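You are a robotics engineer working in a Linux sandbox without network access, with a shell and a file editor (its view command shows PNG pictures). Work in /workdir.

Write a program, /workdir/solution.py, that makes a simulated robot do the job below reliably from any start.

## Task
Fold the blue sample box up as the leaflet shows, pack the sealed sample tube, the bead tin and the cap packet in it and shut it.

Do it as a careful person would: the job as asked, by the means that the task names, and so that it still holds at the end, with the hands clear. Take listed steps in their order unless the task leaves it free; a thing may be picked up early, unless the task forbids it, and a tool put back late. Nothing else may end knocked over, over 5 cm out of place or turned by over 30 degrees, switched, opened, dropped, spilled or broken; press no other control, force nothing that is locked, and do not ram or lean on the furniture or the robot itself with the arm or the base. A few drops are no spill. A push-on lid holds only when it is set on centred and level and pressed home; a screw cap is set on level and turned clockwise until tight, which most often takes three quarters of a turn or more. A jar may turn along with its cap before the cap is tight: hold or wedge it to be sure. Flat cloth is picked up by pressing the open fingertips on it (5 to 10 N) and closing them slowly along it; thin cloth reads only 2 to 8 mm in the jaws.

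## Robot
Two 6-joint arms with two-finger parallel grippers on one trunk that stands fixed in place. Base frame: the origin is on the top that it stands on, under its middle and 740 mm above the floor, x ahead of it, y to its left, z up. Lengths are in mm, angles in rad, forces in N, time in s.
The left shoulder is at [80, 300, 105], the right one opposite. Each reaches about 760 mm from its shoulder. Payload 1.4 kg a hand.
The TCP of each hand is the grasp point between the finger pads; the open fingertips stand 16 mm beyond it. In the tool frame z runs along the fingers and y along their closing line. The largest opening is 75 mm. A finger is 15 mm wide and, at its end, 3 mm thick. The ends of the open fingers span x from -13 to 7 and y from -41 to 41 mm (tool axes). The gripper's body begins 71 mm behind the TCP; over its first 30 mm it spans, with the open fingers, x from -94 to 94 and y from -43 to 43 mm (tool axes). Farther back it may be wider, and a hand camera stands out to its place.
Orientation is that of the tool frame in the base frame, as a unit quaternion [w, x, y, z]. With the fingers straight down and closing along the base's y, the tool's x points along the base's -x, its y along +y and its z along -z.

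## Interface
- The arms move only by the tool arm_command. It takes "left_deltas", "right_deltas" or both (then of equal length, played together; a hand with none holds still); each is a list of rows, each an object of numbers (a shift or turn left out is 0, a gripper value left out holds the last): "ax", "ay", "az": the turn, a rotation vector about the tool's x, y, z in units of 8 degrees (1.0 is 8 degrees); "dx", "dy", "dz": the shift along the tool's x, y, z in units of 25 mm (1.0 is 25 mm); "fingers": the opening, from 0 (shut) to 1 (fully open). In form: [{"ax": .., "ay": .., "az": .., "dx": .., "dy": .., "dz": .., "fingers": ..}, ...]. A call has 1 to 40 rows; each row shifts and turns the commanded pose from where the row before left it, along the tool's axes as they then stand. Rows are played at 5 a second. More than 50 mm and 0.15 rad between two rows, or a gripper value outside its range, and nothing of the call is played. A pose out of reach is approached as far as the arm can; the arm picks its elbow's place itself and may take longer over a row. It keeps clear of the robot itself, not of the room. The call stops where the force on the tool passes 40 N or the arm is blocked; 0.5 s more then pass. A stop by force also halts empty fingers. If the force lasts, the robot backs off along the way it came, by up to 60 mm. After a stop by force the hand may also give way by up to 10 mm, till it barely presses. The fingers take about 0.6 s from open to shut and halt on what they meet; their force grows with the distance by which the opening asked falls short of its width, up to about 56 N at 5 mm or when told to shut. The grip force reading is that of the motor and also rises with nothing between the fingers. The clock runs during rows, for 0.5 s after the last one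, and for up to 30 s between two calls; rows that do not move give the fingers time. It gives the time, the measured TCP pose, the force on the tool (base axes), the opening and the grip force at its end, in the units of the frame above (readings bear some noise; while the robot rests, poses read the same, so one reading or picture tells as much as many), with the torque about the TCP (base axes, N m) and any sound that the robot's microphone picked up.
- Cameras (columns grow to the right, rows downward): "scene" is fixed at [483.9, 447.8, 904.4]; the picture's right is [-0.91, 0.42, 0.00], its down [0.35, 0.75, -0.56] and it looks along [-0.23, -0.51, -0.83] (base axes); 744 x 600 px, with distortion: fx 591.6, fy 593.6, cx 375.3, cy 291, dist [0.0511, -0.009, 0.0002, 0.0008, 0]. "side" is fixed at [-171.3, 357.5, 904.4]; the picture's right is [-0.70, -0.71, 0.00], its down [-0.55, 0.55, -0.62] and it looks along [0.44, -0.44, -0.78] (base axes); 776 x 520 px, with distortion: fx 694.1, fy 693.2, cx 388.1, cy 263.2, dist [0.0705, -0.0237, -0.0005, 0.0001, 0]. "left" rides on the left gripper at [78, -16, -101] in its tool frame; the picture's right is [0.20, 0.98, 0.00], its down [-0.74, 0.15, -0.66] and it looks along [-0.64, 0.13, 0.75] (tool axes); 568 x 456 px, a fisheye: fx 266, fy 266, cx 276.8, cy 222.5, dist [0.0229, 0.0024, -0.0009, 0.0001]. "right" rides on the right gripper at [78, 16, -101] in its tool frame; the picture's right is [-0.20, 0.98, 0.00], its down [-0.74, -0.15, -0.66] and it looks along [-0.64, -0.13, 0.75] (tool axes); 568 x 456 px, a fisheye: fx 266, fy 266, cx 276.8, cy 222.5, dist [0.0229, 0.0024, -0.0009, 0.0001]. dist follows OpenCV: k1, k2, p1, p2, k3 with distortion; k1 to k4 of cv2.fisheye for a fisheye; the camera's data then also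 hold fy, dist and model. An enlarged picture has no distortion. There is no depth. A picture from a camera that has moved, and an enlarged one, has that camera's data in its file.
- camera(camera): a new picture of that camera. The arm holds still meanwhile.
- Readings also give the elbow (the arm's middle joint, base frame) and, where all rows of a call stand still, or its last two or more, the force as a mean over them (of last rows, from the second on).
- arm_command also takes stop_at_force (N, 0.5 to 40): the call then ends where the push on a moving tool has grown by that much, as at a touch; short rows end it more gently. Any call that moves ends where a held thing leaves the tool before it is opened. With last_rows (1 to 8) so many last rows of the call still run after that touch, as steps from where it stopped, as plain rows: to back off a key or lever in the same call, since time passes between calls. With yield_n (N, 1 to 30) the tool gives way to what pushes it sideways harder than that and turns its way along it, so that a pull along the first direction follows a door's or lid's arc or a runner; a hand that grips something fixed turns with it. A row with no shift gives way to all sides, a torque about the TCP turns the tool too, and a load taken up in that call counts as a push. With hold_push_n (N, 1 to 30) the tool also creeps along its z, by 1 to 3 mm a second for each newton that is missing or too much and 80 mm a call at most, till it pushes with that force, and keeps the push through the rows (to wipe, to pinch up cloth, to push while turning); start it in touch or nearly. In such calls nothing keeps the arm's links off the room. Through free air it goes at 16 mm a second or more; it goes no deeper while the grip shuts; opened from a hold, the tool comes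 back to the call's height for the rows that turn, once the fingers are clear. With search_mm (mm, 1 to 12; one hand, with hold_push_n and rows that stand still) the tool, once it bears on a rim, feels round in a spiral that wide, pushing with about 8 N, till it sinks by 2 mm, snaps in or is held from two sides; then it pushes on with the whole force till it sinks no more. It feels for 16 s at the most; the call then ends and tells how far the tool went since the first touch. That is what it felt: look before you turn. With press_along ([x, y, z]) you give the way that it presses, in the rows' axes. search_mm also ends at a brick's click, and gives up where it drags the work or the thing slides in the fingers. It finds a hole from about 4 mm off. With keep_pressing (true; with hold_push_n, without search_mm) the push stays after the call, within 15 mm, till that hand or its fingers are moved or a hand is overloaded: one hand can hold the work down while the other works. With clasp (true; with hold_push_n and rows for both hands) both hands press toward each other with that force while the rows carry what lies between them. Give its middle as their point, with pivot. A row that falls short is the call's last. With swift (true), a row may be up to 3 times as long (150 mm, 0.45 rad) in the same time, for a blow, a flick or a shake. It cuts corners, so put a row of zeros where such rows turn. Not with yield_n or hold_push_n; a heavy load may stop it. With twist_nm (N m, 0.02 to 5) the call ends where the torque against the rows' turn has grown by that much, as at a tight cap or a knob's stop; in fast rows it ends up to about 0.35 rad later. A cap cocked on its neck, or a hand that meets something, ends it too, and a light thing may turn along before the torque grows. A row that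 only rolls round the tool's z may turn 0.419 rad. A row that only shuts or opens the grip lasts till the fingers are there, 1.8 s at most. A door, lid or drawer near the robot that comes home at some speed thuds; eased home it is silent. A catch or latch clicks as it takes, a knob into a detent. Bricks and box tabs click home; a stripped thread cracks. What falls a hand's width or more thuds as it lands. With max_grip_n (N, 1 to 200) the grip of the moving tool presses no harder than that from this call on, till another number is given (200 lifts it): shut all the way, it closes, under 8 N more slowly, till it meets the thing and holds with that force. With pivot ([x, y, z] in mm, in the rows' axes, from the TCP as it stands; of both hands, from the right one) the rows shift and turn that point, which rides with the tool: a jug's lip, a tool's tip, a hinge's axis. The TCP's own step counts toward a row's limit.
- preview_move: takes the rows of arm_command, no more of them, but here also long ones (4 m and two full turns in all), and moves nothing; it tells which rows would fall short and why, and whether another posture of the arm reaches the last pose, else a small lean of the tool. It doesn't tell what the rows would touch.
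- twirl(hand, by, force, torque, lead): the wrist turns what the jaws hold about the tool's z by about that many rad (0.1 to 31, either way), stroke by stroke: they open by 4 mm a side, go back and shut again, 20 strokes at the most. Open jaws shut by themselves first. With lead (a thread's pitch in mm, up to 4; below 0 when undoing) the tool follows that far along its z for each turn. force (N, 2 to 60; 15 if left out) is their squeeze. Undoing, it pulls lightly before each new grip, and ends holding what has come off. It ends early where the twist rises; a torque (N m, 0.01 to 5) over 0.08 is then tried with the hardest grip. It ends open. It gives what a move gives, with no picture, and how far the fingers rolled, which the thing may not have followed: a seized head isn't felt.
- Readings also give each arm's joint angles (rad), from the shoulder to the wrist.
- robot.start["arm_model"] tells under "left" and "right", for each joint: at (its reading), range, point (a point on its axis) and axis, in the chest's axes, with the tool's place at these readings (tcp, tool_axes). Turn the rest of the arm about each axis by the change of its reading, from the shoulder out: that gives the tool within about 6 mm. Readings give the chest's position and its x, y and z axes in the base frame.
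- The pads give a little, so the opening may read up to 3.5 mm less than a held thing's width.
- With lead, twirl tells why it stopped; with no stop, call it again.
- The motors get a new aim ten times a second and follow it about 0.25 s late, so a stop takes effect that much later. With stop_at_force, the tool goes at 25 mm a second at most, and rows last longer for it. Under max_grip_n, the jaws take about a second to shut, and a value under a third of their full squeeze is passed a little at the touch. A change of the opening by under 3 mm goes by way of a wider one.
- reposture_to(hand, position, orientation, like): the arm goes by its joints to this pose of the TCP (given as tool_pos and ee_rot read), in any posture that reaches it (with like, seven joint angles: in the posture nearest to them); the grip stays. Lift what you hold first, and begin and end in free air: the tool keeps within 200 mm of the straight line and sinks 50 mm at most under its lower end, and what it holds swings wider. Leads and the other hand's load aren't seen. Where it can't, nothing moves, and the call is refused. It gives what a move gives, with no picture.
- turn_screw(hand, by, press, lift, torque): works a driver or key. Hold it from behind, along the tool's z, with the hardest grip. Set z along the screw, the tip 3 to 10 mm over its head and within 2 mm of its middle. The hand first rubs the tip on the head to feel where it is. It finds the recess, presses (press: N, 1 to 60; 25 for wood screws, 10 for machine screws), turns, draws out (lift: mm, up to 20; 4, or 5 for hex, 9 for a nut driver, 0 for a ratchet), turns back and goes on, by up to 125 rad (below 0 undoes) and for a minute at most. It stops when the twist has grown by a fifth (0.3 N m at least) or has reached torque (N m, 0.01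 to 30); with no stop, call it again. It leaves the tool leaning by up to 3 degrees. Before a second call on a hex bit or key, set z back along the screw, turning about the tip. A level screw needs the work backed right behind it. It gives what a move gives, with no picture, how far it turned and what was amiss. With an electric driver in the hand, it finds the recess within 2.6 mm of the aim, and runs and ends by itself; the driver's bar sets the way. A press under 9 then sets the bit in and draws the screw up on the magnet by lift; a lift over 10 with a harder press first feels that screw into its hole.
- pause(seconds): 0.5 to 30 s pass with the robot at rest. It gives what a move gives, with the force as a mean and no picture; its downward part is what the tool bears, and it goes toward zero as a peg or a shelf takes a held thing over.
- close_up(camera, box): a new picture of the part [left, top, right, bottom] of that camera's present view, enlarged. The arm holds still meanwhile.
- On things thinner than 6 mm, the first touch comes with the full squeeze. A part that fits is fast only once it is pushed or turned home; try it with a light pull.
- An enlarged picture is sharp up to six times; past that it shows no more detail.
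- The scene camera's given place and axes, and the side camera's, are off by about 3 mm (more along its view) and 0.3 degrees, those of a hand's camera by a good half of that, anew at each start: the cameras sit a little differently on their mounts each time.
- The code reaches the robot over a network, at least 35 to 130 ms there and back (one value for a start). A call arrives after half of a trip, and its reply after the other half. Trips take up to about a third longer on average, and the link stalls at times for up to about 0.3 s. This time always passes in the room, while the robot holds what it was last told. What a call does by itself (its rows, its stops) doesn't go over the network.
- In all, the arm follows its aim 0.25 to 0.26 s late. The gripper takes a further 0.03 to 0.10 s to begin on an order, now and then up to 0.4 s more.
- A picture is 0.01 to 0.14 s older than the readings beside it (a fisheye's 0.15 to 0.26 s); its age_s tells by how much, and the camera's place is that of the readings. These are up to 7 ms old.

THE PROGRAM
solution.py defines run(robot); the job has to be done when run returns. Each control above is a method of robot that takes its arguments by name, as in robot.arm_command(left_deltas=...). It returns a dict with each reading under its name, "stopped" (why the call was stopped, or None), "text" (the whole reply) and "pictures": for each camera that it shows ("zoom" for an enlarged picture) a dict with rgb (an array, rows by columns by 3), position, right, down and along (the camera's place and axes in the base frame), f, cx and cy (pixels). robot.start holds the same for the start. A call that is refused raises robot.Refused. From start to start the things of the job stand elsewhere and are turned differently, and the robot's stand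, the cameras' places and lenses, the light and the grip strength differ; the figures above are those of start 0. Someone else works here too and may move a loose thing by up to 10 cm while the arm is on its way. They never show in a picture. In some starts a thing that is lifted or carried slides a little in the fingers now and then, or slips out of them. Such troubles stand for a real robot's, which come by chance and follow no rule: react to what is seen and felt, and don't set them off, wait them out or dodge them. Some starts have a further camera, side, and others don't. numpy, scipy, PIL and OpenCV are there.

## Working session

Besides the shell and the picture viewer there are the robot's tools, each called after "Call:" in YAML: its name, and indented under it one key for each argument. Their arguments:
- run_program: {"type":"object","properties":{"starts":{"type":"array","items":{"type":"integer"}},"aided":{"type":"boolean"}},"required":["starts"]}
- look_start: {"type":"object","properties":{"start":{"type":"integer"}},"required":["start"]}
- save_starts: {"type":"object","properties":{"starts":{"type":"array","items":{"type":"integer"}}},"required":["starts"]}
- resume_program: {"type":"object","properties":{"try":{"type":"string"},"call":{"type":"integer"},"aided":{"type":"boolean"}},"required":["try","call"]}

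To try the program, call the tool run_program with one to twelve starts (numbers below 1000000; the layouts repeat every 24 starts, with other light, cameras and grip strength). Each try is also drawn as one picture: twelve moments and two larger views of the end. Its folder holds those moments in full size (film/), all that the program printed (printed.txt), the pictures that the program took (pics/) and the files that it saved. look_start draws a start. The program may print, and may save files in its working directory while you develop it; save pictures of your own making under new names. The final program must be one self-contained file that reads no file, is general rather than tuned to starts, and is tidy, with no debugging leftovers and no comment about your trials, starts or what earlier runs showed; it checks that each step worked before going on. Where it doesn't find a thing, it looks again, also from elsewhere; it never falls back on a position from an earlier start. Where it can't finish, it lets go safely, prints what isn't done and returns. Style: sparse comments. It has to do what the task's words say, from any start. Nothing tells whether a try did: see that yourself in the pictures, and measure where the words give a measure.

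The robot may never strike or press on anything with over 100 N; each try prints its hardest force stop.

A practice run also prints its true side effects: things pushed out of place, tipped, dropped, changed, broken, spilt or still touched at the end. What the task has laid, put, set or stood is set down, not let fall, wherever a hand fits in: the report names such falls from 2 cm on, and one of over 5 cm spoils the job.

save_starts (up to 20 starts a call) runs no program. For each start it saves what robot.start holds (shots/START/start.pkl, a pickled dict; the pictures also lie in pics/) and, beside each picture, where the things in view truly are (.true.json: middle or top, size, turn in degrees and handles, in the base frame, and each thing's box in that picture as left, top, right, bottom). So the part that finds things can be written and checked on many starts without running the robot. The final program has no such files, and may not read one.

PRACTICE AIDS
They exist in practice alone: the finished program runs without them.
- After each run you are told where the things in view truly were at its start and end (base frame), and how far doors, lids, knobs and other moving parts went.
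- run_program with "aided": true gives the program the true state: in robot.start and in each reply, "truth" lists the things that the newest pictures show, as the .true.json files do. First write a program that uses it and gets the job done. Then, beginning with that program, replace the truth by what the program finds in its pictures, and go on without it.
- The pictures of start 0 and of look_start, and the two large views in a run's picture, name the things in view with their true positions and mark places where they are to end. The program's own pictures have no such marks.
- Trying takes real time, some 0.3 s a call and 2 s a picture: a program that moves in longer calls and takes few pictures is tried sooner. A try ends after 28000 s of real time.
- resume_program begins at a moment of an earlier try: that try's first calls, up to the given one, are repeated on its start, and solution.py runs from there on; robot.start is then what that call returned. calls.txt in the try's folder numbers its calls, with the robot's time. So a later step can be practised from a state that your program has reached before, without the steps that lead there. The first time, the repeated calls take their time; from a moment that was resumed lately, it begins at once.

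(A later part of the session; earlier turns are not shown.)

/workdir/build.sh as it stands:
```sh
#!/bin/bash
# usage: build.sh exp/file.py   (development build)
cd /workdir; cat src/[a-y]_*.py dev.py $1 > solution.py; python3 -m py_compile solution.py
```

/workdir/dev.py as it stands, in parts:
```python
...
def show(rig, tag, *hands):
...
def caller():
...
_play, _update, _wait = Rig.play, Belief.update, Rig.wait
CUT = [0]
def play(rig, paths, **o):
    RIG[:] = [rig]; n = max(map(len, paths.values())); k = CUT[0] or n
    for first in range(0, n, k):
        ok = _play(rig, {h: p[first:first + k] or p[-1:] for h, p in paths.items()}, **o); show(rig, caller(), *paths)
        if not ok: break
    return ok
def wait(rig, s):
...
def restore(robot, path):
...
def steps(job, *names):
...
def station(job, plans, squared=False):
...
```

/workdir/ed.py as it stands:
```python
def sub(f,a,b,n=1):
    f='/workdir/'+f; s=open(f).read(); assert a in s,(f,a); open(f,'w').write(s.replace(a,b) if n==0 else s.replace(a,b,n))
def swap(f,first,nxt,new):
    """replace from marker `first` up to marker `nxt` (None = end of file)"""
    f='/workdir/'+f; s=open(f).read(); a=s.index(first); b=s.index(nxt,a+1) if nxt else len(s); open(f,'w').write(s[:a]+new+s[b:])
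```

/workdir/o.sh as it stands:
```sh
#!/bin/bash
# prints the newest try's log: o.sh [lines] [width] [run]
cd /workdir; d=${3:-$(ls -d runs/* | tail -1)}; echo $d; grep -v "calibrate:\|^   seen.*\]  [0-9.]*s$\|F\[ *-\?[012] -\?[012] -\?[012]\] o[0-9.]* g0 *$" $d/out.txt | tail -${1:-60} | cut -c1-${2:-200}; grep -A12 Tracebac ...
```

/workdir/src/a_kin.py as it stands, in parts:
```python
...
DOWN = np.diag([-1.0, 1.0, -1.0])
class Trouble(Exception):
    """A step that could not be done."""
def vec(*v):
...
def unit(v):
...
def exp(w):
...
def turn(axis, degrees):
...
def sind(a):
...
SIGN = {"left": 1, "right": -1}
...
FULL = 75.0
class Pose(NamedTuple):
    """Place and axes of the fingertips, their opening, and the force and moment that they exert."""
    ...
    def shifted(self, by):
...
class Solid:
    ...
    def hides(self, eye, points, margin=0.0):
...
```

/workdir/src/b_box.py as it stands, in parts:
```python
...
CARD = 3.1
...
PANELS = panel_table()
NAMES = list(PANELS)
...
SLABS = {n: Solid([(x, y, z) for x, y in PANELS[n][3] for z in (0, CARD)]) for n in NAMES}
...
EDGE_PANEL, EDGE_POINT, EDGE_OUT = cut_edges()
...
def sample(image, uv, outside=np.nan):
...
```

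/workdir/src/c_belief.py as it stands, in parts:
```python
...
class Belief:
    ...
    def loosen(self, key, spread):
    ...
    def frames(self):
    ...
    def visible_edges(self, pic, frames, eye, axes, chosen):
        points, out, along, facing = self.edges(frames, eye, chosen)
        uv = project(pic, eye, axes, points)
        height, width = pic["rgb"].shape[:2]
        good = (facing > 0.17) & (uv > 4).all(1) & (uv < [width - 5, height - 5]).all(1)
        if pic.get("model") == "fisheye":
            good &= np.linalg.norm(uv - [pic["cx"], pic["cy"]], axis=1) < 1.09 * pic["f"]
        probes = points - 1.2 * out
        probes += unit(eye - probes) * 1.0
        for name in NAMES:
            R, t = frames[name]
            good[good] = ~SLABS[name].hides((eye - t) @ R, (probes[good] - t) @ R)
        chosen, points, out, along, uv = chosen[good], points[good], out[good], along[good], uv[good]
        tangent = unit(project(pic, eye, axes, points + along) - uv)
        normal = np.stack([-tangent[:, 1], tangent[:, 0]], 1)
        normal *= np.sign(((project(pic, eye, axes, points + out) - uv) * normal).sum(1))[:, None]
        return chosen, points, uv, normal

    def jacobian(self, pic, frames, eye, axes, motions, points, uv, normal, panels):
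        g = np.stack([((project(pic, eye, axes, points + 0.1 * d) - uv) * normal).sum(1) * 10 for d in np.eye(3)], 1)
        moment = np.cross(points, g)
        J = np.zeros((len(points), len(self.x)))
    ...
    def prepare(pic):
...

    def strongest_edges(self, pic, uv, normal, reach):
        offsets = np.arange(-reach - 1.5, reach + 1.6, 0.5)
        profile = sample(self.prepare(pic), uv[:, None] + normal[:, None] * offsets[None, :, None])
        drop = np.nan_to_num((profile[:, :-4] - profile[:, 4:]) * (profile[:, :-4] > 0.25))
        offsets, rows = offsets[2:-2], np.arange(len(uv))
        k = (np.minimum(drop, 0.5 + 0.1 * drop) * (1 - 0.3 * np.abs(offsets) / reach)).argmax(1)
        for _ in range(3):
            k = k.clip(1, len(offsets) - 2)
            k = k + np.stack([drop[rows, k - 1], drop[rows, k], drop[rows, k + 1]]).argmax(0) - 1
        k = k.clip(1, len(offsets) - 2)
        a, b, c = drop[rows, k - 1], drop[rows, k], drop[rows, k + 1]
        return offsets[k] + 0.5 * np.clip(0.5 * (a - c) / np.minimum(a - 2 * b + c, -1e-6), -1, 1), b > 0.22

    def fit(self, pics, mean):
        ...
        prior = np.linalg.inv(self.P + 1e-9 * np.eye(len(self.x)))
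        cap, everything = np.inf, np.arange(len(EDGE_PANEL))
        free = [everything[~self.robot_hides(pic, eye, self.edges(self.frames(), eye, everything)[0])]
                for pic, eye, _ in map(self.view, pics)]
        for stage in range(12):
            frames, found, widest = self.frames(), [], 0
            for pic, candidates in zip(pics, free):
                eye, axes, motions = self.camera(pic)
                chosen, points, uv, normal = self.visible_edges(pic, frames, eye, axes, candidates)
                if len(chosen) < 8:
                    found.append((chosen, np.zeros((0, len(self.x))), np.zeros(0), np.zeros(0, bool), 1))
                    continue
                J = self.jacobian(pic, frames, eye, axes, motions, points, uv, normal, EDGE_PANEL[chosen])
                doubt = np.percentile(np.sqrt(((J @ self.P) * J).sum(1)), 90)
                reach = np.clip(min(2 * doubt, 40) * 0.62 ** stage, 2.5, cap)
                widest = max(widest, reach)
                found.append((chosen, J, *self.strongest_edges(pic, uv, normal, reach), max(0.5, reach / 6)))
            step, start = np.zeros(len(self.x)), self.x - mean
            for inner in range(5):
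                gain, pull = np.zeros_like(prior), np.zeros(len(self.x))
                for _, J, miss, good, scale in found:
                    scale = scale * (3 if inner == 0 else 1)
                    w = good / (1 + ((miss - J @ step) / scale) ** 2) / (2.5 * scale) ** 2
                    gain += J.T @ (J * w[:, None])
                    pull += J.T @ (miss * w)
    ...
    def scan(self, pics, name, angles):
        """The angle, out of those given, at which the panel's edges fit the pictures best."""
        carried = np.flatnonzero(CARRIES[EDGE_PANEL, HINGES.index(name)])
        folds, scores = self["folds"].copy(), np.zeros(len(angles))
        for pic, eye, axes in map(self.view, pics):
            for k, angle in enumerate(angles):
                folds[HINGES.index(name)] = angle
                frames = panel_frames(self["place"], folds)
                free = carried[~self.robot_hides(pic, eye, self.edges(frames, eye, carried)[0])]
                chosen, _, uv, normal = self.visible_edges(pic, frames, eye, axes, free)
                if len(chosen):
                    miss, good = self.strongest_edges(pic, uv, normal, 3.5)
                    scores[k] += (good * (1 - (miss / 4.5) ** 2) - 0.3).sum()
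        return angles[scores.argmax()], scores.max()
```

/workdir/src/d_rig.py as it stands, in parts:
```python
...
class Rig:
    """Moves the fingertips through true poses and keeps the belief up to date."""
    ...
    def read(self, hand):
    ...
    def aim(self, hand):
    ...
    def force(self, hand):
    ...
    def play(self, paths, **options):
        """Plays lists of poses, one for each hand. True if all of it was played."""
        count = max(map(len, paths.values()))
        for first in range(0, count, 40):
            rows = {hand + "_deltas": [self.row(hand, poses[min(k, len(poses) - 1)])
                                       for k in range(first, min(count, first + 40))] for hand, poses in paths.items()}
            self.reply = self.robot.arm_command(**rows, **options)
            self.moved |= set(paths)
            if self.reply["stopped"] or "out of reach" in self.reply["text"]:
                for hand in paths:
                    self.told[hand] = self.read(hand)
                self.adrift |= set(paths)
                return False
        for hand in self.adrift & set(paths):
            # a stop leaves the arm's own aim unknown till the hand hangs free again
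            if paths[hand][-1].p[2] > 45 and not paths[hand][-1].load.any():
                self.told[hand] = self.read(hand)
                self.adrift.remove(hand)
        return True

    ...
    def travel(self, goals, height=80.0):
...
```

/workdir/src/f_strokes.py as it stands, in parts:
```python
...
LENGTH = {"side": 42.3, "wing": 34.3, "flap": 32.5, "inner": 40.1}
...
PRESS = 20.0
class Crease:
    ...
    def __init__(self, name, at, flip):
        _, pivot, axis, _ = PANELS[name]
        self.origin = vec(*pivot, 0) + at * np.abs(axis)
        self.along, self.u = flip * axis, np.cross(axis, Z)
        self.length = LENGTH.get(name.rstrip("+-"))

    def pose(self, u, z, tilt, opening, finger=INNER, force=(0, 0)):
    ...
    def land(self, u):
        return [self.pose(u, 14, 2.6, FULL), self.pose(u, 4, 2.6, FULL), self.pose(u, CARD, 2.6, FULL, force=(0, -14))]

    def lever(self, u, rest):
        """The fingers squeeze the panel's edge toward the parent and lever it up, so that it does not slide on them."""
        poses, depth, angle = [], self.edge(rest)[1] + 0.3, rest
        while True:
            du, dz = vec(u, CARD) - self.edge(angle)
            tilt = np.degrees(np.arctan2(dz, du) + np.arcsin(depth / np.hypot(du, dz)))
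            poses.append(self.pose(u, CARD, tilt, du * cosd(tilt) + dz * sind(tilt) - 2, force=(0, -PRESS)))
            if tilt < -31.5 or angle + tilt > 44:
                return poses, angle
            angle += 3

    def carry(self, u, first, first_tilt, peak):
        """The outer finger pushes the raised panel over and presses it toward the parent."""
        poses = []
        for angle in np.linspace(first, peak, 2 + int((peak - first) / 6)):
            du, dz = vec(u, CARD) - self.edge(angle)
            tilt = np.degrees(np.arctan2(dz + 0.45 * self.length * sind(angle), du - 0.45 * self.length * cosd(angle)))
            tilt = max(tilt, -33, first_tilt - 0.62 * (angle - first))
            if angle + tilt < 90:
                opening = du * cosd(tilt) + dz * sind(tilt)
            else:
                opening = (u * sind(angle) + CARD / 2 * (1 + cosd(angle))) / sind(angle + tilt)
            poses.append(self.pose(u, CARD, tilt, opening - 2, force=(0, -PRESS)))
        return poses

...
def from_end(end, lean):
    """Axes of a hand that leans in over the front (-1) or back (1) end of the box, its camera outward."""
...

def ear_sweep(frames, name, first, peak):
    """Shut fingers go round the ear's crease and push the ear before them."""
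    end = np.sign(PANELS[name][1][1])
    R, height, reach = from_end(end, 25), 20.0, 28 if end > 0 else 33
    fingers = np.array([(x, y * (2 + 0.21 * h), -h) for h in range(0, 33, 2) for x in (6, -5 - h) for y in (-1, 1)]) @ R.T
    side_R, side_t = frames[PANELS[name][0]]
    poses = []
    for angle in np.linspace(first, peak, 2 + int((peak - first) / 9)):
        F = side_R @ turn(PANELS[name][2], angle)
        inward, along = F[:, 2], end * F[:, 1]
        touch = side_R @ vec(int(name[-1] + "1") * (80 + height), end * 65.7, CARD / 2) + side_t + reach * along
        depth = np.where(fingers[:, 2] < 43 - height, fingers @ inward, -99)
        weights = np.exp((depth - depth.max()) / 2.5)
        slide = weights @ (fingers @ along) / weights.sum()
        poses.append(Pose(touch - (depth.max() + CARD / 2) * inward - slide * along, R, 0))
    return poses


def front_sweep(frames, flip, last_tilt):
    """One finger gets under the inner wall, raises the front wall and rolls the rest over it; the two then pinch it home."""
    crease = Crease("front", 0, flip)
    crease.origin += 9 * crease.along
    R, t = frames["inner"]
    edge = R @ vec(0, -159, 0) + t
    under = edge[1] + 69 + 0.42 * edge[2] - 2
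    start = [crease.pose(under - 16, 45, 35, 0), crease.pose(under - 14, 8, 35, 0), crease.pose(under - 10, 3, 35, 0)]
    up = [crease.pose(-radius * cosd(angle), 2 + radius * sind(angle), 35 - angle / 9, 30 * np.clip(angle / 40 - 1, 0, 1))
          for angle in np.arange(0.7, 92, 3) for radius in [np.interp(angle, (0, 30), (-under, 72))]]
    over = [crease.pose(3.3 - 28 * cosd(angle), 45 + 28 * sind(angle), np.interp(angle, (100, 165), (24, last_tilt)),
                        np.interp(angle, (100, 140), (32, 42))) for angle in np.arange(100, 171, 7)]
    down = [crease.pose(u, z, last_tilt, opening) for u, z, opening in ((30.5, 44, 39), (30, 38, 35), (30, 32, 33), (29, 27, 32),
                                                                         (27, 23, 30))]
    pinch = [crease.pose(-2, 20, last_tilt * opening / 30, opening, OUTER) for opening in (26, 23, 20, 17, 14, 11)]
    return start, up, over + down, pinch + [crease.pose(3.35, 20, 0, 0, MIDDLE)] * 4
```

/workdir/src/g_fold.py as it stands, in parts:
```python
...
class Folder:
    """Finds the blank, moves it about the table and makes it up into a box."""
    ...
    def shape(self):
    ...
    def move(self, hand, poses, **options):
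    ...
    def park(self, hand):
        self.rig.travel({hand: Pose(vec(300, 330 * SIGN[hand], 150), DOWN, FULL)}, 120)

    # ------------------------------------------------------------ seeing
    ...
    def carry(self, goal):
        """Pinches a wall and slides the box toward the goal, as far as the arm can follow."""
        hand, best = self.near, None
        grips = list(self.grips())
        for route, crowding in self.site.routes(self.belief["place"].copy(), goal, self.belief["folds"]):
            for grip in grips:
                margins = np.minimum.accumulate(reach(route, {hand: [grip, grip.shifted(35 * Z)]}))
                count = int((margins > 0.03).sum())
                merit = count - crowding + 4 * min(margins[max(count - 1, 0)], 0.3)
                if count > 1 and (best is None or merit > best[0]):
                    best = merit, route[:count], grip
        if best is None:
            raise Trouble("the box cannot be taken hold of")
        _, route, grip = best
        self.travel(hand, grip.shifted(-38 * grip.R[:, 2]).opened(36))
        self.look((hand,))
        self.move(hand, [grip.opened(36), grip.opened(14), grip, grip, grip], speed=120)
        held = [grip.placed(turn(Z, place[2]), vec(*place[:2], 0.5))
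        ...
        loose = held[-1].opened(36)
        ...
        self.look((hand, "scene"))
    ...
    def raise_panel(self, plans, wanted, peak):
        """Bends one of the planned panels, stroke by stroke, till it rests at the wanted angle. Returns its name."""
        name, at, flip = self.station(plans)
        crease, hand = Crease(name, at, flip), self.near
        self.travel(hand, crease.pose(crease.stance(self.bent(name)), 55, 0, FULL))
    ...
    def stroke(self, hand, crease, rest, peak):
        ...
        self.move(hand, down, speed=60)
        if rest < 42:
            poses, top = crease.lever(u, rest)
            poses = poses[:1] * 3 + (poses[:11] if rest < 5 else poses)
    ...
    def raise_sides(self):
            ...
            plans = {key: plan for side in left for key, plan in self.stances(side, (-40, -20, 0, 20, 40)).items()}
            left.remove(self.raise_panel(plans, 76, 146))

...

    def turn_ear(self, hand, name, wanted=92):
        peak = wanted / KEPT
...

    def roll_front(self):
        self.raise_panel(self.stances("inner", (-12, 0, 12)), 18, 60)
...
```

View /workdir/tmp/m.png

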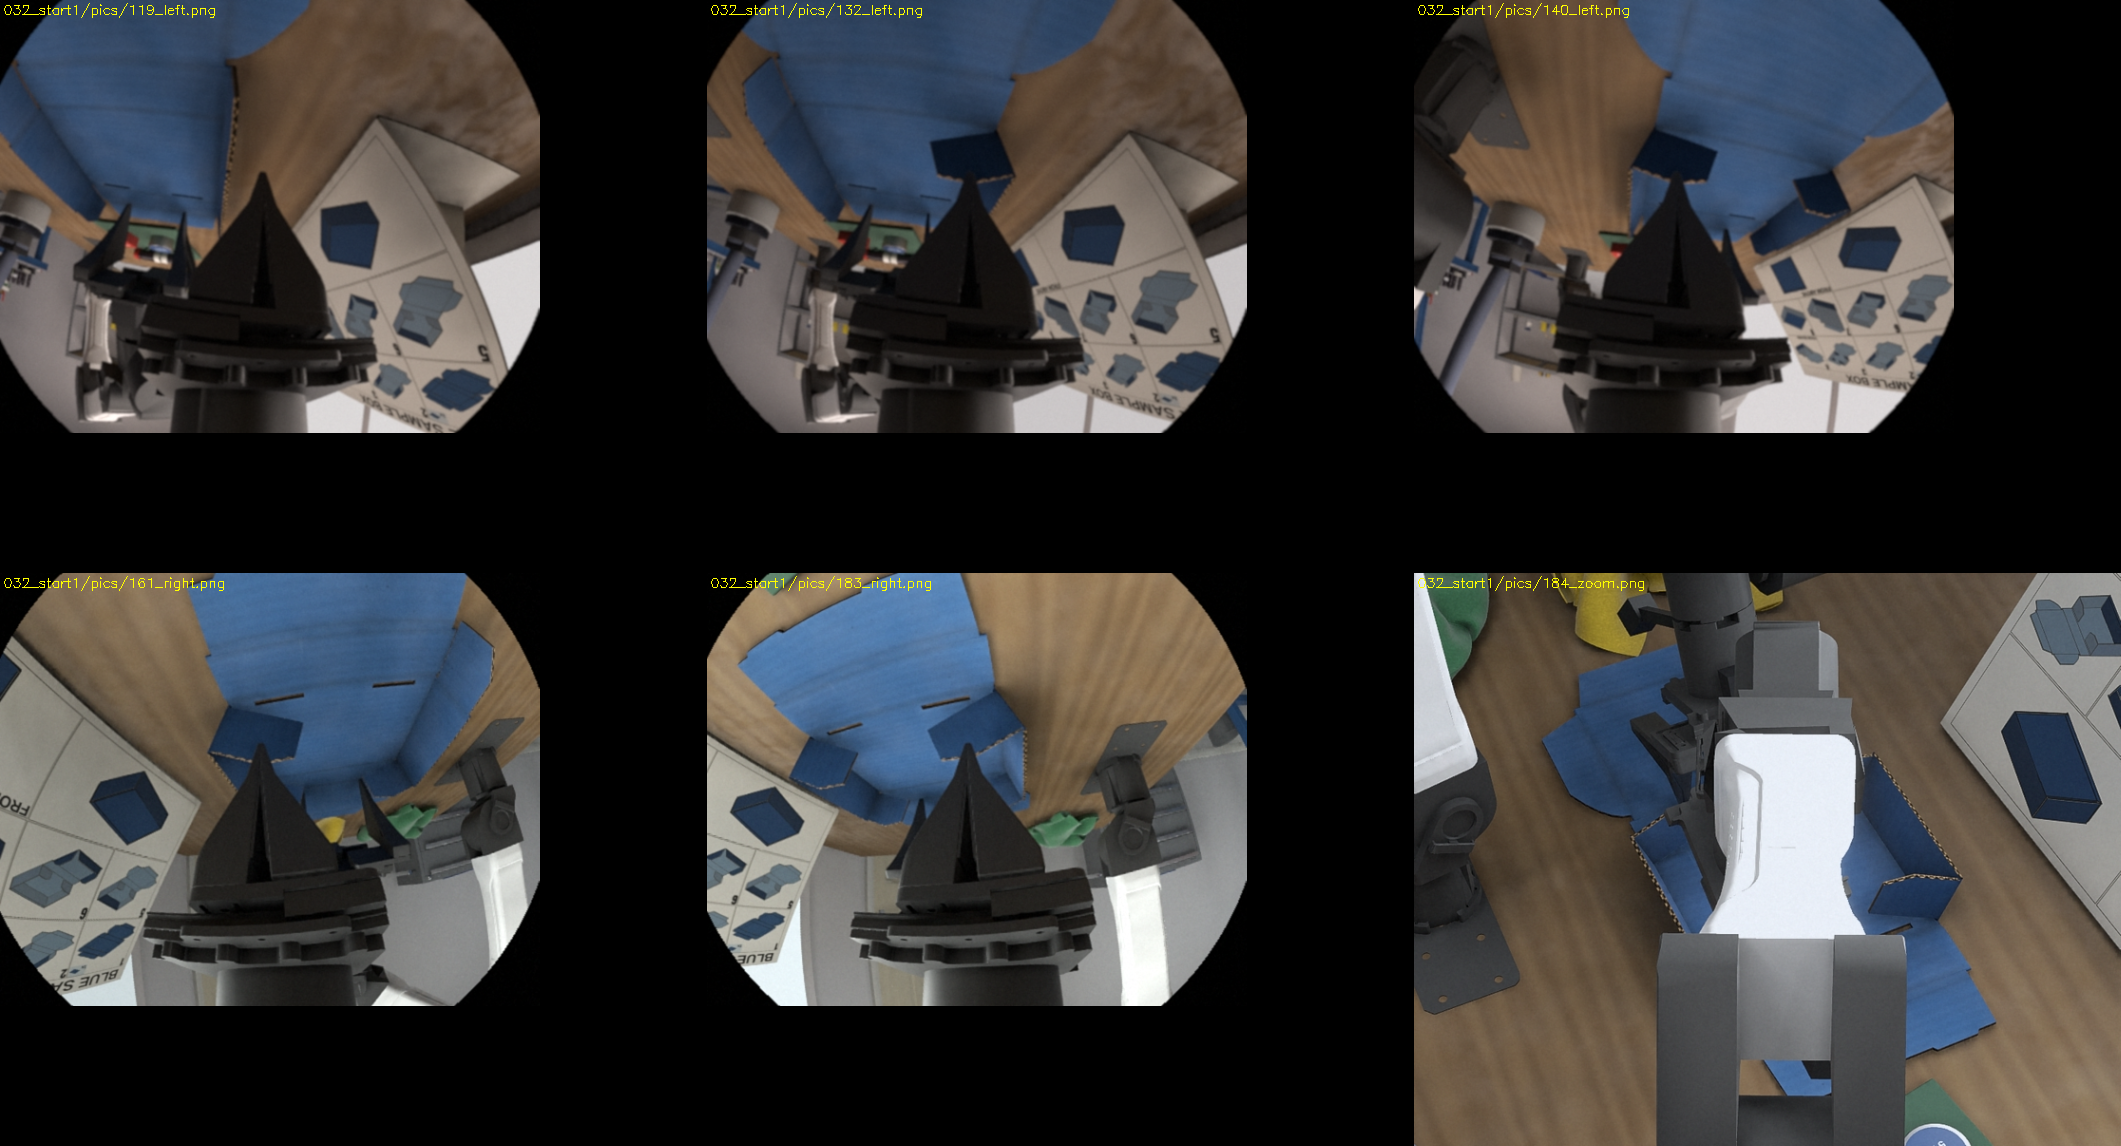

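```bash
cd /workdir && df -h . | tail -1 && python3 - <<'E'
from ed import *
# blue-on-blue edges
sub('src/c_belief.py',"""        chosen, points, out, along, uv = chosen[good], points[good], out[good], along[good], uv[good]
""","""        chosen, points, out, along, uv = chosen[good], points[good], out[good], along[good], uv[good]
        beyond = points + 3 * out
        beyond += 300 * unit(beyond - eye)
        on_card = np.zeros(len(chosen), bool)
        for k, name in enumerate(NAMES):
            R, t = frames[name]
            on_card |= SLABS[name].hides((eye - t) @ R, (beyond - t) @ R) & (EDGE_PANEL[chosen] != k)
        on_card &= points[:, 2] > 5
""")
sub('src/c_belief.py',"        return chosen, points, uv, normal\n","        return chosen, points, uv, normal, on_card\n")
swap('src/c_belief.py',"    def strongest_edges(","        offsets, rows =",'''    def strongest_edges(self, pic, uv, normal, on_card, reach):
        """How far off the nearest clear edge lies; before other card a shaded panel may be the darker one."""
        offsets = np.arange(-reach - 1.5, reach + 1.6, 0.5)
        profile = np.nan_to_num(sample(self.prepare(pic), uv[:, None] + normal[:, None] * offsets[None, :, None]), nan=-9)
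        inside, outside = profile[:, :-4], profile[:, 4:]
        drop = np.maximum(inside - outside, 0.7 * on_card[:, None] * (outside - inside)) * (inside > 0.15) * (outside > -9)
''')
sub('src/c_belief.py',"b > 0.22\n","b > 0.18\n")
sub('src/c_belief.py',"chosen, points, uv, normal = self.visible_edges(pic, frames, eye, axes, candidates)","chosen, points, uv, normal, on_card = self.visible_edges(pic, frames, eye, axes, candidates)")
sub('src/c_belief.py',"self.strongest_edges(pic, uv, normal, reach), max","self.strongest_edges(pic, uv, normal, on_card, reach), max")
sub('src/c_belief.py',"chosen, _, uv, normal = self.visible_edges(pic, frames, eye, axes, free)","chosen, _, *found = self.visible_edges(pic, frames, eye, axes, free)")
sub('src/c_belief.py',"self.strongest_edges(pic, uv, normal, 3.5)","self.strongest_edges(pic, *found, 3.5)")
# ear path
swap('src/f_strokes.py',"def ear_sweep(","def front_sweep",'''def ear_sweep(frames, name, first, peak):
    """Shut fingers go round the ear's crease and push the ear before them; the side gives way inward meanwhile."""
    end, side = np.sign(PANELS[name][1][1]), int(name[-1] + "1")
    R, height, radius = from_end(end, 25), 18.0, 32 if end > 0 else 36
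    fingers = np.array([(x, y * (2 + 0.21 * h), -h) for h in range(0, 33, 2) for x in (6, -5 - h) for y in (-1, 1)]) @ R.T
    side_R, side_t = frames[PANELS[name][0]]
    poses = []
    for angle in np.linspace(first, peak, 2 + int((peak - first) / 9)):
        F = side_R @ turn(PANELS[name][2], angle)
        inward, along = F[:, 2], end * F[:, 1]
        touch = side_R @ vec(side * (80 + height), end * 65.7, CARD / 2) + side_t + radius * along
        touch -= side * X * np.interp(angle, (0, 25, 55, 100), (0, 13, 10, 0))
        depth = np.where(fingers[:, 2] < 41 - height, fingers @ inward, -99)
        weights = np.exp((depth - depth.max()) / 2.5)
        slide = weights @ (fingers @ along) / weights.sum()
        poses.append(Pose(touch - (depth.max() + CARD / 2) * inward - slide * along, R, 0))
    return poses


''')
swap('src/g_fold.py',"    def turn_ear(","    def roll_front",'''    def turn_ear(self, hand, name):
        for _ in range(4):
            rest = self.belief[name]
            if rest > 62:
                return
            self.move(hand, [ear_sweep(self.shape(), name, rest - 16, 150)[0].shifted(35 * Z)])
            self.look((hand,), (2, 2, 1))
            self.move(hand, ear_sweep(self.shape(), name, rest - 16, 150), speed=100)
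            self.rig.wait(3)
            back = ear_sweep(self.shape(), name, 65, 150)[::-2]
            self.move(hand, back + [back[-1].shifted(35 * Z)], speed=120)
            self.belief.loosen(PANELS[name][0], 3)
            self.look((hand,), (2, 2, 1), **{name: (rest - 5, 110)})
        raise Trouble(f"the ear {name} does not stay in")

''')
# press adaptation
sub('src/f_strokes.py',"force=(0, -14))]","force=(0, -18))]")
sub('src/f_strokes.py',"        self.length = LENGTH.get(name.rstrip(\"+-\"))\n","        self.length, self.press = LENGTH.get(name.rstrip(\"+-\")), PRESS\n")
sub('src/f_strokes.py',"dz * sind(tilt) - 2, force=(0, -PRESS)))","dz * sind(tilt) - 2, force=(0, tilt / 6 - self.press)))")
sub('src/f_strokes.py',"opening - 2, force=(0, -PRESS)))","opening - 2, force=(0, -self.press)))")
sub('src/g_fold.py',"        if rest < 42:\n","        crease.press = np.clip(18 + 26 - self.rig.force(hand)[2], 12, 30)\n        if rest < 42:\n")
sub('src/g_fold.py',"self.raise_panel(plans, 76, 146)","self.raise_panel(plans, 72, 148)")
# dump looks
s=open('dev.py').read()
s+='''_look, _pictures = Folder.look, Rig.pictures
SHOT = []
def pictures(rig, *cams):
    SHOT[:] = _pictures(rig, *cams); return list(SHOT)
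def look(job, cameras, moved=(3, 3, 1), **ranges):
    x, P = job.belief.x.copy(), job.belief.P.copy()
    n = _look(job, cameras, moved, **ranges)
    pics = [{k: cv2.imencode(".png", v)[1] if k == "rgb" else {h: tuple(g) for h, g in v.items()} if k == "grippers" else v for k, v in p.items() if k != "blue"} for p in SHOT]
    pickle.dump((pics, x, P.astype(np.float32), moved, ranges, job.rig.reply.get("truth")), open("look%03d.pkl" % job.rig.robot.n, "wb"))
    return n
Folder.look, Rig.pictures = look, pictures
'''
open('dev.py','w').write(s)
E
cat > exp/r1.py <<'E'
def run(robot):
    job = restore(robot, "032_start1/turn_ears")
    CUT[0] = 6
    steps(job, "roll_front")
    job.rig.pictures("scene", "left", "right")
E
./build.sh exp/r1.py
```

```text
/dev/vda        252G  1.9G   80G   3% /
```

Call:
resume_program:
  try: "032_start1"
  call: 155
  aided: true

```text
start 1: the program crashed; ended at 380 s after 58 calls; force stops 0; side effects: none; picture: runs/033_start1/film.png
truly, at the start (base frame, mm): blue sample box middle [244.0, 209.0, 2.0], turned 14.0 degrees; sealed sample tube middle [257.0, -151.0, 21.0], turned -170.0 degrees; blue sample box inside top [244.0, 210.0, 3.0], turned 14.0 degrees; bead tin middle [281.0, -49.0, 18.0], turned -170.0 degrees; cap packet middle [199.0, -65.0, 18.0], turned -166.0 degrees; blue sample box right back ear middle [322.0, 322.0, 2.0], turned to 0.0 degrees (shut 90.0, open 0.0); blue sample box right side middle [344.0, 234.0, 2.0], turned to 0.0 degrees (shut 90.0, open 0.0); blue sample box right lid wing middle [290.0, 405.0, 2.0], turned to 0.0 degrees (shut 90.0, open 0.0); blue sample box right front ear middle [367.0, 144.0, 2.0], turned to -0.0 degrees (shut 90.0, open 0.0);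 blue sample box back wall middle [222.0, 297.0, 2.0], turned to -0.0 degrees (shut 90.0, open 0.0); blue sample box lid middle [201.0, 380.0, 2.0], turned to 0.0 degrees (shut 90.0, open 0.0); blue sample box front wall middle [267.0, 121.0, 2.0], turned to -0.0 degrees (shut 90.0, open 0.0); blue sample box wall top middle [273.0, 97.0, 2.0], turned to -0.0 degrees (shut 90.0, open 0.0); box leaflet middle [577.0, 93.0, 133.0], turned -88.0 degrees; sample board middle [248.0, -101.0, 7.0], turned -170.0 degrees; blue sample box inner wall middle [279.0, 73.0, 2.0], turned to 0.0 degrees (shut 90.0, open 0.0)
truly, at the end (base frame, mm): blue sample box middle [297.0, 194.0, 2.0], turned 1.0 degrees; sealed sample tube middle [257.0, -151.0, 21.0], turned -170.0 degrees; blue sample box inside top [297.0, 196.0, 3.0], turned 1.0 degrees; bead tin middle [281.0, -49.0, 18.0], turned -170.0 degrees; cap packet middle [199.0, -65.0, 18.0], turned -166.0 degrees; blue sample box left front ear middle [234.0, 131.0, 31.0], turned to 97.1 degrees (shut 90.0, open 0.0); blue sample box right front ear middle [362.0, 135.0, 31.0], turned to 101.7 degrees (shut 90.0, open 0.0); blue sample box wall top middle [298.0, 79.0, 2.0], turned to 1.3 degrees (shut 90.0, open 0.0); blue sample box front wall middle [298.0, 104.0, 2.0], turned to -0.0 degrees (shut 90.0, open 0.0); blue sample box inner wall middle [298.0, 54.0, 2.0], turned to -0.0 degrees (shut 90.0, open 0.0); blue sample box left side middle [208.0, 194.0, 22.0], turned to 70.5 degrees (shut 90.0, open 0.0); blue sample box right side middle [386.0, 195.0, 22.0], turned to 68.1 degrees (shut 90.0, open 0.0); blue sample box left back ear middle [230.0, 261.0, 30.0], turned to 85.7 degrees (shut 90.0, open 0.0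); blue sample box right back ear middle [363.0, 259.0, 31.0], turned to 94.4 degrees (shut 90.0, open 0.0); blue sample box back wall middle [296.0, 285.0, 2.0], turned to -0.1 degrees (shut 90.0, open 0.0); sample board middle [248.0, -101.0, 7.0], turned -170.0 degrees
truly, parts that move: blue sample box right back ear turns from 90 (shut) to 0 (open) degrees: 0 at the start, -3.4 to 161 on the way, 94.4 at the end; blue sample box right side turns from 90 (shut) to 0 (open) degrees: 0 at the start, 0 to 136.1 on the way, 68.1 at the end; blue sample box right lid wing turns from 90 (shut) to 0 (open) degrees: 0 at the start, 0 to 0.1 on the way, 0.1 at the end; blue sample box right front ear turns from 90 (shut) to 0 (open) degrees: -0 at the start, -3.4 to 170.2 on the way, 101.7 at the end; blue sample box back wall turns from 90 (shut) to 0 (open) degrees: -0 at the start, -1.1 to 0.2 on the way, -0.1 at the end; blue sample box lid turns from 90 (shut) to 0 (open) degrees: 0 at the start, -0.2 to 0.9 on the way, 0.2 at the end; blue sample box front wall turns from 90 (shut) to 0 (open) degrees: -0 at the start, -0.2 to 0.5 on the way, -0 at the end; blue sample box wall top turns from 90 (shut) to 0 (open) degrees: -0 at the start, -0 to 1.5 on the way, 1.3 at the end
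Traceback (most recent call last):
  File "solution.py", line 1278, in run
    steps(job, "roll_front")
    ~~~~~^^^^^^^^^^^^^^^^^^^
  File "solution.py", line 1254, in steps
    say("=====", name); getattr(job, name)(); save(job, name)
                        ~~~~~~~~~~~~~~~~~~^^
  File "solution.py", line 1154, in roll_front
    self.raise_panel(self.stances("inner", (-12, 0, 12)), 18, 60)
    ~~~~~~~~~~~~~~~~^^^^^^^^^^^^^^^^^^^^^^^^^^^^^^^^^^^^^^^^^^^^^
  File "solution.py", line 1086, in raise_panel
    raise Trouble(f"the panel {name} does not stay up")
<run_path>.Trouble: the panel inner does not stay up
```

```bash
cd /workdir && ./o.sh 100 200
```

```text
runs/033_start1
===== roll_front
station ('inner', -12, 1) [293.1 195.5   0.6] margin 0.38 crowd 5
313.4 #157 raise_panel:1076 |l [ 3.2 93.8 73.7] d[-0. 0.5 1.1] r[ 0.2 -0.2 0.1] F[-1 0 1] o74.9 g0 fore+=102  
315.2 #158 raise_panel:1076 |l [ 4.7 42. 78.2] d[-0.8 1.6 1.2] r[ 0. -0.3 0.1] F[-1 1 0] o74.9 g0 side+=68  
318.4 #160 raise_panel:1076 |l [ -3.9 -57.9 76.8] d[0. 0. 0.] r[0. 0. 0.] F[3 7 2] o74.9 g0  ['left hand out of reach, approached as far as the arm can: row 4 (row 4: the arm would meet the other arm;
   seen ['left'] [0 0] [293.1 195.5   0.6]  !hind+ 107(94) 0.0s
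319.4 #162 stroke:1092 |l [ -4.1 -57.8 76.6] d[0. 0. 0.] r[0. 0. 0.] F[2 8 0] o74.9 g0  ['left hand out of reach, approached as far as the arm can: row 1 (row 1: the arm would meet the other arm; shor
320.3 #163 stroke:1093 |l [ -4.1 -57.8 76.6] d[0. 0. 0.] r[0. 0. 0.] F[1 9 0] o74.9 g0  ['left hand out of reach, approached as far as the arm can: row 1 (row 1: the arm would meet the other arm; shor
321.2 #164 stroke:1098 |l [ -6.3 -58.7 77. ] d[0. 0. 0.] r[0. 0. 0.] F[2 7 2] o64.0 g0  ['left hand out of reach, approached as far as the arm can: row 1 (row 1: the arm would meet the other arm; shor
325.8 #165 wait  
326.7 #166 stroke:1105 |l [ -6.9 -58.7 77.1] d[0. 0. 0.] r[0. 0. 0.] F[1 7 2] o66.8 g0  ['left hand out of reach, approached as far as the arm can: row 1 (row 1: the arm would meet the other arm; shor
   seen ['left', 'scene'] [184 123] [293.  195.2   0.6]  !rim 7(1) !inner 20(0) !hind+ 107(94) 0.2s
   scan inner -6..46 -> -6 score 17 true -0.0
   seen ['left', 'scene'] [184 149] [293.  195.2   0.6]  !rim 7(1) !inner -7(0) !hind+ 107(94) 0.1s
328.9 #169 stroke:1092 |l [ -7.3 -58. 77.1] d[0. 0. 0.] r[0. 0. 0.] F[-1 7 0] o69.7 g0  ['left hand out of reach, approached as far as the arm can: row 1 (row 1: the arm would meet the other arm; shor
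329.7 #170 stroke:1093 |l [ -7.3 -58.1 77.1] d[0. 0. 0.] r[0. 0. 0.] F[1 7 1] o69.7 g0  ['left hand out of reach, approached as far as the arm can: row 1 (row 1: the arm would meet the other arm; shor
331.1 #171 stroke:1098 |l [ -7.2 -58.2 77.4] d[0. 0. 0.] r[0. 0. 0.] F[1 6 1] o54.6 g0  ['left hand out of reach, approached as far as the arm can: row 1 (row 1: the arm would meet the other arm; shor
335.8 #172 wait  
337.1 #173 stroke:1105 |l [ -7.8 -59.1 77.5] d[0. 0. 0.] r[0. 0. 0.] F[0 7 2] o59.8 g0  ['left hand out of reach, approached as far as the arm can: row 1 (row 1: the arm would meet the other arm; shor
   seen ['left', 'scene'] [184 124] [293.  195.3   0.6]  !rim 7(1) !inner 16(0) !hind+ 107(94) 0.2s
   scan inner -13..47 -> -7 score 18 true -0.0
   seen ['left', 'scene'] [183 150] [293.  195.2   0.6]  !rim 7(1) !inner -8(0) !hind+ 107(94) 0.1s
338.7 #176 stroke:1092 |l [ -7.7 -59.1 77.4] d[0. 0. 0.] r[0. 0. 0.] F[0 8 1] o65.0 g0  ['left hand out of reach, approached as far as the arm can: row 1 (row 1: the arm would meet the other arm; shor
340.0 #177 stroke:1093 |l [ -7.5 -58.9 77.4] d[0. 0. 0.] r[0. 0. 0.] F[ 0 10 2] o65.8 g0  ['left hand out of reach, approached as far as the arm can: row 1 (row 1: the arm would meet the other arm; sh
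340.9 #178 stroke:1098 |l [ -7.5 -59. 77.6] d[0. 0. 0.] r[0. 0. 0.] F[1 9 1] o54.1 g0  ['left hand out of reach, approached as far as the arm can: row 1 (row 1: the arm would meet the other arm; short
345.5 #179 wait  
346.9 #180 stroke:1105 |l [ -7.6 -59. 77.6] d[0. 0. 0.] r[0. 0. 0.] F[0 8 1] o59.5 g0  ['left hand out of reach, approached as far as the arm can: row 1 (row 1: the arm would meet the other arm; short
   seen ['left', 'scene'] [184 124] [293.  195.2   0.6]  !rim 7(1) !inner 16(0) !hind+ 107(94) 0.3s
   scan inner -14..46 -> -8 score 18 true -0.0
   seen ['left', 'scene'] [183 150] [293.  195.2   0.6]  !rim 7(1) !inner -8(0) !hind+ 107(94) 0.1s
348.6 #183 stroke:1092 |l [ -7.7 -59. 77.6] d[0. 0. 0.] r[0. 0. 0.] F[-1 8 1] o64.5 g0  ['left hand out of reach, approached as far as the arm can: row 1 (row 1: the arm would meet the other arm; shor
349.9 #184 stroke:1093 |l [ -7.5 -59. 77.5] d[0. 0. 0.] r[0. 0. 0.] F[0 8 1] o65.5 g0  ['left hand out of reach, approached as far as the arm can: row 1 (row 1: the arm would meet the other arm; short
351.0 #185 stroke:1098 |l [ -7.8 -59.1 77.7] d[0. 0. 0.] r[0. 0. 0.] F[-1 8 0] o53.6 g0  ['left hand out of reach, approached as far as the arm can: row 1 (row 1: the arm would meet the other arm; sho
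355.6 #186 wait  
356.4 #187 stroke:1105 |l [ -7.9 -59.1 77.5] d[0. 0. 0.] r[0. 0. 0.] F[-1 7 2] o59.0 g0  ['left hand out of reach, approached as far as the arm can: row 1 (row 1: the arm would meet the other arm; sho
   seen ['left', 'scene'] [184 124] [293.  195.2   0.6]  !rim 7(1) !inner 16(0) !hind+ 107(94) 0.2s
   scan inner -14..46 -> -8 score 18 true -0.0
   seen ['left', 'scene'] [183 150] [293.  195.2   0.6]  !rim 7(1) !inner -8(0) !hind+ 107(94) 0.0s
357.9 #190 stroke:1092 |l [ -7.9 -59.1 77.5] d[0. 0. 0.] r[0. 0. 0.] F[0 8 1] o64.2 g0  ['left hand out of reach, approached as far as the arm can: row 1 (row 1: the arm would meet the other arm; shor
359.2 #191 stroke:1093 |l [ -7.6 -59.1 77.4] d[0. 0. 0.] r[0. 0. 0.] F[0 8 1] o65.0 g0  ['left hand out of reach, approached as far as the arm can: row 1 (row 1: the arm would meet the other arm; shor
360.6 #192 stroke:1098 |l [ -7.7 -59.1 77.5] d[0. 0. 0.] r[0. 0. 0.] F[-1 9 1] o48.6 g0  ['left hand out of reach, approached as far as the arm can: row 1 (row 1: the arm would meet the other arm; sho
361.9 #193 stroke:1105 |l [ -7.7 -59.1 77.5] d[0. 0. 0.] r[0. 0. 0.] F[-1 8 1] o55.4 g0  ['left hand out of reach, approached as far as the arm can: row 1 (row 1: the arm would meet the other arm; sho
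   seen ['left', 'scene'] [185 124] [293.  195.2   0.6]  !rim 7(1) !inner 16(0) !hind+ 107(94) 0.2s
   scan inner -14..46 -> -8 score 18 true -0.0
   seen ['left', 'scene'] [183 150] [293.  195.2   0.6]  !rim 7(1) !inner -8(0) !hind+ 107(94) 0.1s
363.5 #196 stroke:1092 |l [ -7.7 -59.1 77.5] d[0. 0. 0.] r[0. 0. 0.] F[0 7 1] o61.6 g0  ['left hand out of reach, approached as far as the arm can: row 1 (row 1: the arm would meet the other arm; shor
364.9 #197 stroke:1093 |l [ -7.7 -59.1 77.5] d[0. 0. 0.] r[0. 0. 0.] F[0 8 1] o63.4 g0  ['left hand out of reach, approached as far as the arm can: row 1 (row 1: the arm would meet the other arm; shor
366.3 #198 stroke:1098 |l [ -7.7 -59.1 77.5] d[0. 0. 0.] r[0. 0. 0.] F[0 8 1] o48.4 g0  ['left hand out of reach, approached as far as the arm can: row 1 (row 1: the arm would meet the other arm; shor
367.6 #199 stroke:1105 |l [ -7.7 -59.1 77.5] d[0. 0. 0.] r[0. 0. 0.] F[0 8 2] o55.4 g0  ['left hand out of reach, approached as far as the arm can: row 1 (row 1: the arm would meet the other arm; shor
   seen ['left', 'scene'] [185 124] [293.  195.2   0.6]  !rim 7(1) !inner 16(0) !hind+ 107(94) 0.2s
   scan inner -14..46 -> -8 score 18 true -0.0
   seen ['left', 'scene'] [183 150] [293.  195.2   0.6]  !rim 7(1) !inner -8(0) !hind+ 107(94) 0.1s
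369.9 #202 stroke:1092 |l [ -7.8 -59.1 77.5] d[0. 0. 0.] r[0. 0. 0.] F[1 7 1] o62.4 g0  ['left hand out of reach, approached as far as the arm can: row 1 (row 1: the arm would meet the other arm; shor
371.2 #203 stroke:1093 |l [ -7.7 -59.1 77.5] d[0. 0. 0.] r[0. 0. 0.] F[0 8 1] o63.4 g0  ['left hand out of reach, approached as far as the arm can: row 1 (row 1: the arm would meet the other arm; shor
372.5 #204 stroke:1098 |l [ -7.8 -59.1 77.5] d[0. 0. 0.] r[0. 0. 0.] F[0 8 2] o48.6 g0  ['left hand out of reach, approached as far as the arm can: row 1 (row 1: the arm would meet the other arm; shor
373.4 #205 stroke:1105 |l [ -7.8 -59.1 77.5] d[0. 0. 0.] r[0. 0. 0.] F[0 8 2] o55.6 g0  ['left hand out of reach, approached as far as the arm can: row 1 (row 1: the arm would meet the other arm; shor
   seen ['left', 'scene'] [185 124] [293.  195.2   0.6]  !rim 7(1) !inner 16(0) !hind+ 107(94) 0.2s
   scan inner -14..46 -> -8 score 18 true -0.0
   seen ['left', 'scene'] [183 150] [293.  195.2   0.6]  !rim 7(1) !inner -8(0) !hind+ 107(94) 0.1s
375.5 #208 stroke:1092 |l [ -7.8 -59.2 77.5] d[0. 0. 0.] r[0. 0. 0.] F[0 8 1] o62.7 g0  ['left hand out of reach, approached as far as the arm can: row 1 (row 1: the arm would meet the other arm; shor
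376.9 #209 stroke:1093 |l [ -7.6 -58.9 77.4] d[0. 0. 0.] r[0. 0. 0.] F[-1 8 1] o63.7 g0  ['left hand out of reach, approached as far as the arm can: row 1 (row 1: the arm would meet the other arm; sho
378.2 #210 stroke:1098 |l [ -7.9 -59.2 77.5] d[0. 0. 0.] r[0. 0. 0.] F[1 7 2] o48.9 g0  ['left hand out of reach, approached as far as the arm can: row 1 (row 1: the arm would meet the other arm; shor
379.6 #211 stroke:1105 |l [ -7.9 -59.2 77.5] d[0. 0. 0.] r[0. 0. 0.] F[0 8 1] o54.9 g0  ['left hand out of reach, approached as far as the arm can: row 1 (row 1: the arm would meet the other arm; shor
   seen ['left', 'scene'] [186 124] [293.  195.2   0.6]  !rim 7(1) !inner 16(0) !hind+ 107(94) 0.2s
   scan inner -14..46 -> -8 score 18 true -0.0
   seen ['left', 'scene'] [184 150] [293.  195.2   0.6]  !rim 7(1) !inner -8(0) !hind+ 107(94) 0.1s
  File "solution.py", line 1254, in steps
    say("=====", name); getattr(job, name)(); save(job, name)
                        ~~~~~~~~~~~~~~~~~~^^
  File "solution.py", line 1154, in roll_front
    self.raise_panel(self.stances("inner", (-12, 0, 12)), 18, 60)
15:53:45
```

```bash
cd /workdir && python3 - <<'E'
from ed import *
sub('src/d_rig.py',"""                self.adrift |= set(paths)
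                return False
""","""                self.adrift |= set(paths)
                if "out of reach" in self.reply["text"]:
                    raise Trouble("a pose was out of reach")
                return False
""")
sub('src/g_fold.py',"""        self.rig.travel({hand: Pose(vec(300, 330 * SIGN[hand], 150), DOWN, FULL)}, 120)
""","""        rest = Pose(vec(300, 330 * SIGN[hand], 150), DOWN, FULL)
        if np.linalg.norm(self.rig.aim(hand).p - rest.p) > 30:
            self.rig.travel({hand: rest}, 100)
""")
sub('src/g_fold.py',"""        name, at, flip = self.station(plans)
""","""        self.park(self.far)
        name, at, flip = self.station(plans)
""")
sub('src/g_fold.py',"""        hand, best = self.near, None
""","""        hand, best = self.near, None
        self.park(self.far)
""")
sub('dev.py',"        ok = _play(rig, {h: p[first:first + k] or p[-1:] for h, p in paths.items()}, **o); show(rig, caller(), *paths)\n","        try: ok = _play(rig, {h: p[first:first + k] or p[-1:] for h, p in paths.items()}, **o)\n        finally: show(rig, caller(), *paths)\n")
sub('dev.py',"    n = max(map(len, paths.values())); k = CUT[0] or n" if False else "k = CUT[0] or n","k = CUT[0] if CUT[0] and min(q.p[2] for p in paths.values() for q in p[-1:]) < 50 else n")
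E
./build.sh exp/r1.py
```

```text
(no output)
```

Call:
resume_program:
  try: "032_start1"
  call: 155
  aided: true

```text
start 1: the program crashed; ended at 444 s after 76 calls; force stops 0; side effects: none; picture: runs/034_start1/film.png
truly, at the start (base frame, mm): blue sample box middle [244.0, 209.0, 2.0], turned 14.0 degrees; sealed sample tube middle [257.0, -151.0, 21.0], turned -170.0 degrees; blue sample box inside top [244.0, 210.0, 3.0], turned 14.0 degrees; bead tin middle [281.0, -49.0, 18.0], turned -170.0 degrees; cap packet middle [199.0, -65.0, 18.0], turned -166.0 degrees; blue sample box right back ear middle [322.0, 322.0, 2.0], turned to 0.0 degrees (shut 90.0, open 0.0); blue sample box right side middle [344.0, 234.0, 2.0], turned to 0.0 degrees (shut 90.0, open 0.0); blue sample box right lid wing middle [290.0, 405.0, 2.0], turned to 0.0 degrees (shut 90.0, open 0.0); blue sample box right front ear middle [367.0, 144.0, 2.0], turned to -0.0 degrees (shut 90.0, open 0.0); blue sample box back wall middle [222.0, 297.0, 2.0], turned to -0.0 degrees (shut 90.0, open 0.0); blue sample box lid middle [201.0, 380.0, 2.0], turned to 0.0 degrees (shut 90.0, open 0.0); blue sample box front wall middle [267.0, 121.0, 2.0], turned to -0.0 degrees (shut 90.0, open 0.0); blue sample box wall top middle [273.0, 97.0, 2.0], turned to -0.0 degrees (shut 90.0, open 0.0); box leaflet middle [577.0, 93.0, 133.0], turned -88.0 degrees; sample board middle [248.0, -101.0, 7.0], turned -170.0 degrees; blue sample box inner wall middle [279.0, 73.0, 2.0], turned to 0.0 degrees (shut 90.0, open 0.0)
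truly, at the end (base frame, mm): blue sample box middle [296.0, 199.0, 2.0], turned 1.0 degrees; sealed sample tube middle [257.0, -151.0, 21.0], turned -170.0 degrees; blue sample box inside top [296.0, 201.0, 3.0], turned 1.0 degrees; bead tin middle [281.0, -49.0, 18.0], turned -170.0 degrees; cap packet middle [199.0, -65.0, 18.0], turned -166.0 degrees; blue sample box wall top middle [297.0, 84.0, 2.0], turned to 0.4 degrees (shut 90.0, open 0.0); blue sample box inner wall middle [297.0, 59.0, 2.0], turned to -0.3 degrees (shut 90.0, open 0.0); blue sample box front wall middle [297.0, 109.0, 2.0], turned to 0.1 degrees (shut 90.0, open 0.0); blue sample box left front ear middle [234.0, 136.0, 31.0], turned to 96.4 degrees (shut 90.0, open 0.0); blue sample box right front ear middle [361.0, 140.0, 31.0], turned to 101.8 degrees (shut 90.0, open 0.0); blue sample box left side middle [207.0, 199.0, 22.0], turned to 70.5 degrees (shut 90.0, open 0.0); blue sample box right side middle [386.0, 200.0, 22.0], turned to 68.8 degrees (shut 90.0, open 0.0); sample board middle [248.0, -101.0, 7.0], turned -170.0 degrees; blue sample box left back ear middle [230.0, 267.0, 30.0], turned to 85.1 degrees (shut 90.0, open 0.0); blue sample box right back ear middle [362.0, 264.0, 30.0], turned to 93.8 degrees (shut 90.0, open 0.0); blue sample box back wall middle [295.0, 290.0, 2.0], turned to -0.2 degrees (shut 90.0, open 0.0)
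truly, parts that move: blue sample box right back ear turns from 90 (shut) to 0 (open) degrees: 0 at the start, 0 to 94.4 on the way, 93.8 at the end; blue sample box right side turns from 90 (shut) to 0 (open) degrees: 0 at the start, 0 to 68.8 on the way, 68.8 at the end; blue sample box right lid wing turns from 90 (shut) to 0 (open) degrees: 0 at the start, 0 to 0.1 on the way, 0.1 at the end; blue sample box right front ear turns from 90 (shut) to 0 (open) degrees: -0 at the start, -0 to 101.8 on the way, 101.8 at the end; blue sample box back wall turns from 90 (shut) to 0 (open) degrees: -0 at the start, -0.4 to -0 on the way, -0.2 at the end; blue sample box lid turns from 90 (shut) to 0 (open) degrees: 0 at the start, 0 to 0.2 on the way, 0.2 at the end; blue sample box front wall turns from 90 (shut) to 0 (open) degrees: -0 at the start, -0 to 0.1 on the way, 0.1 at the end; blue sample box wall top turns from 90 (shut) to 0 (open) degrees: -0 at the start, -0 to 14.6 on the way, 0.4 at the end
Traceback (most recent call last):
  File "solution.py", line 1285, in run
    steps(job, "roll_front")
    ~~~~~^^^^^^^^^^^^^^^^^^^
  File "solution.py", line 1261, in steps
    say("=====", name); getattr(job, name)(); save(job, name)
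                        ~~~~~~~~~~~~~~~~~~^^
  File "solution.py", line 1160, in roll_front
    self.raise_panel(self.stances("inner", (-12, 0, 12)), 18, 60)
    ~~~~~~~~~~~~~~~~^^^^^^^^^^^^^^^^^^^^^^^^^^^^^^^^^^^^^^^^^^^^^
  File "solution.py", line 1092, in raise_panel
    raise Trouble(f"the panel {name} does not stay up")
<run_path>.Trouble: the panel inner does not stay up
```

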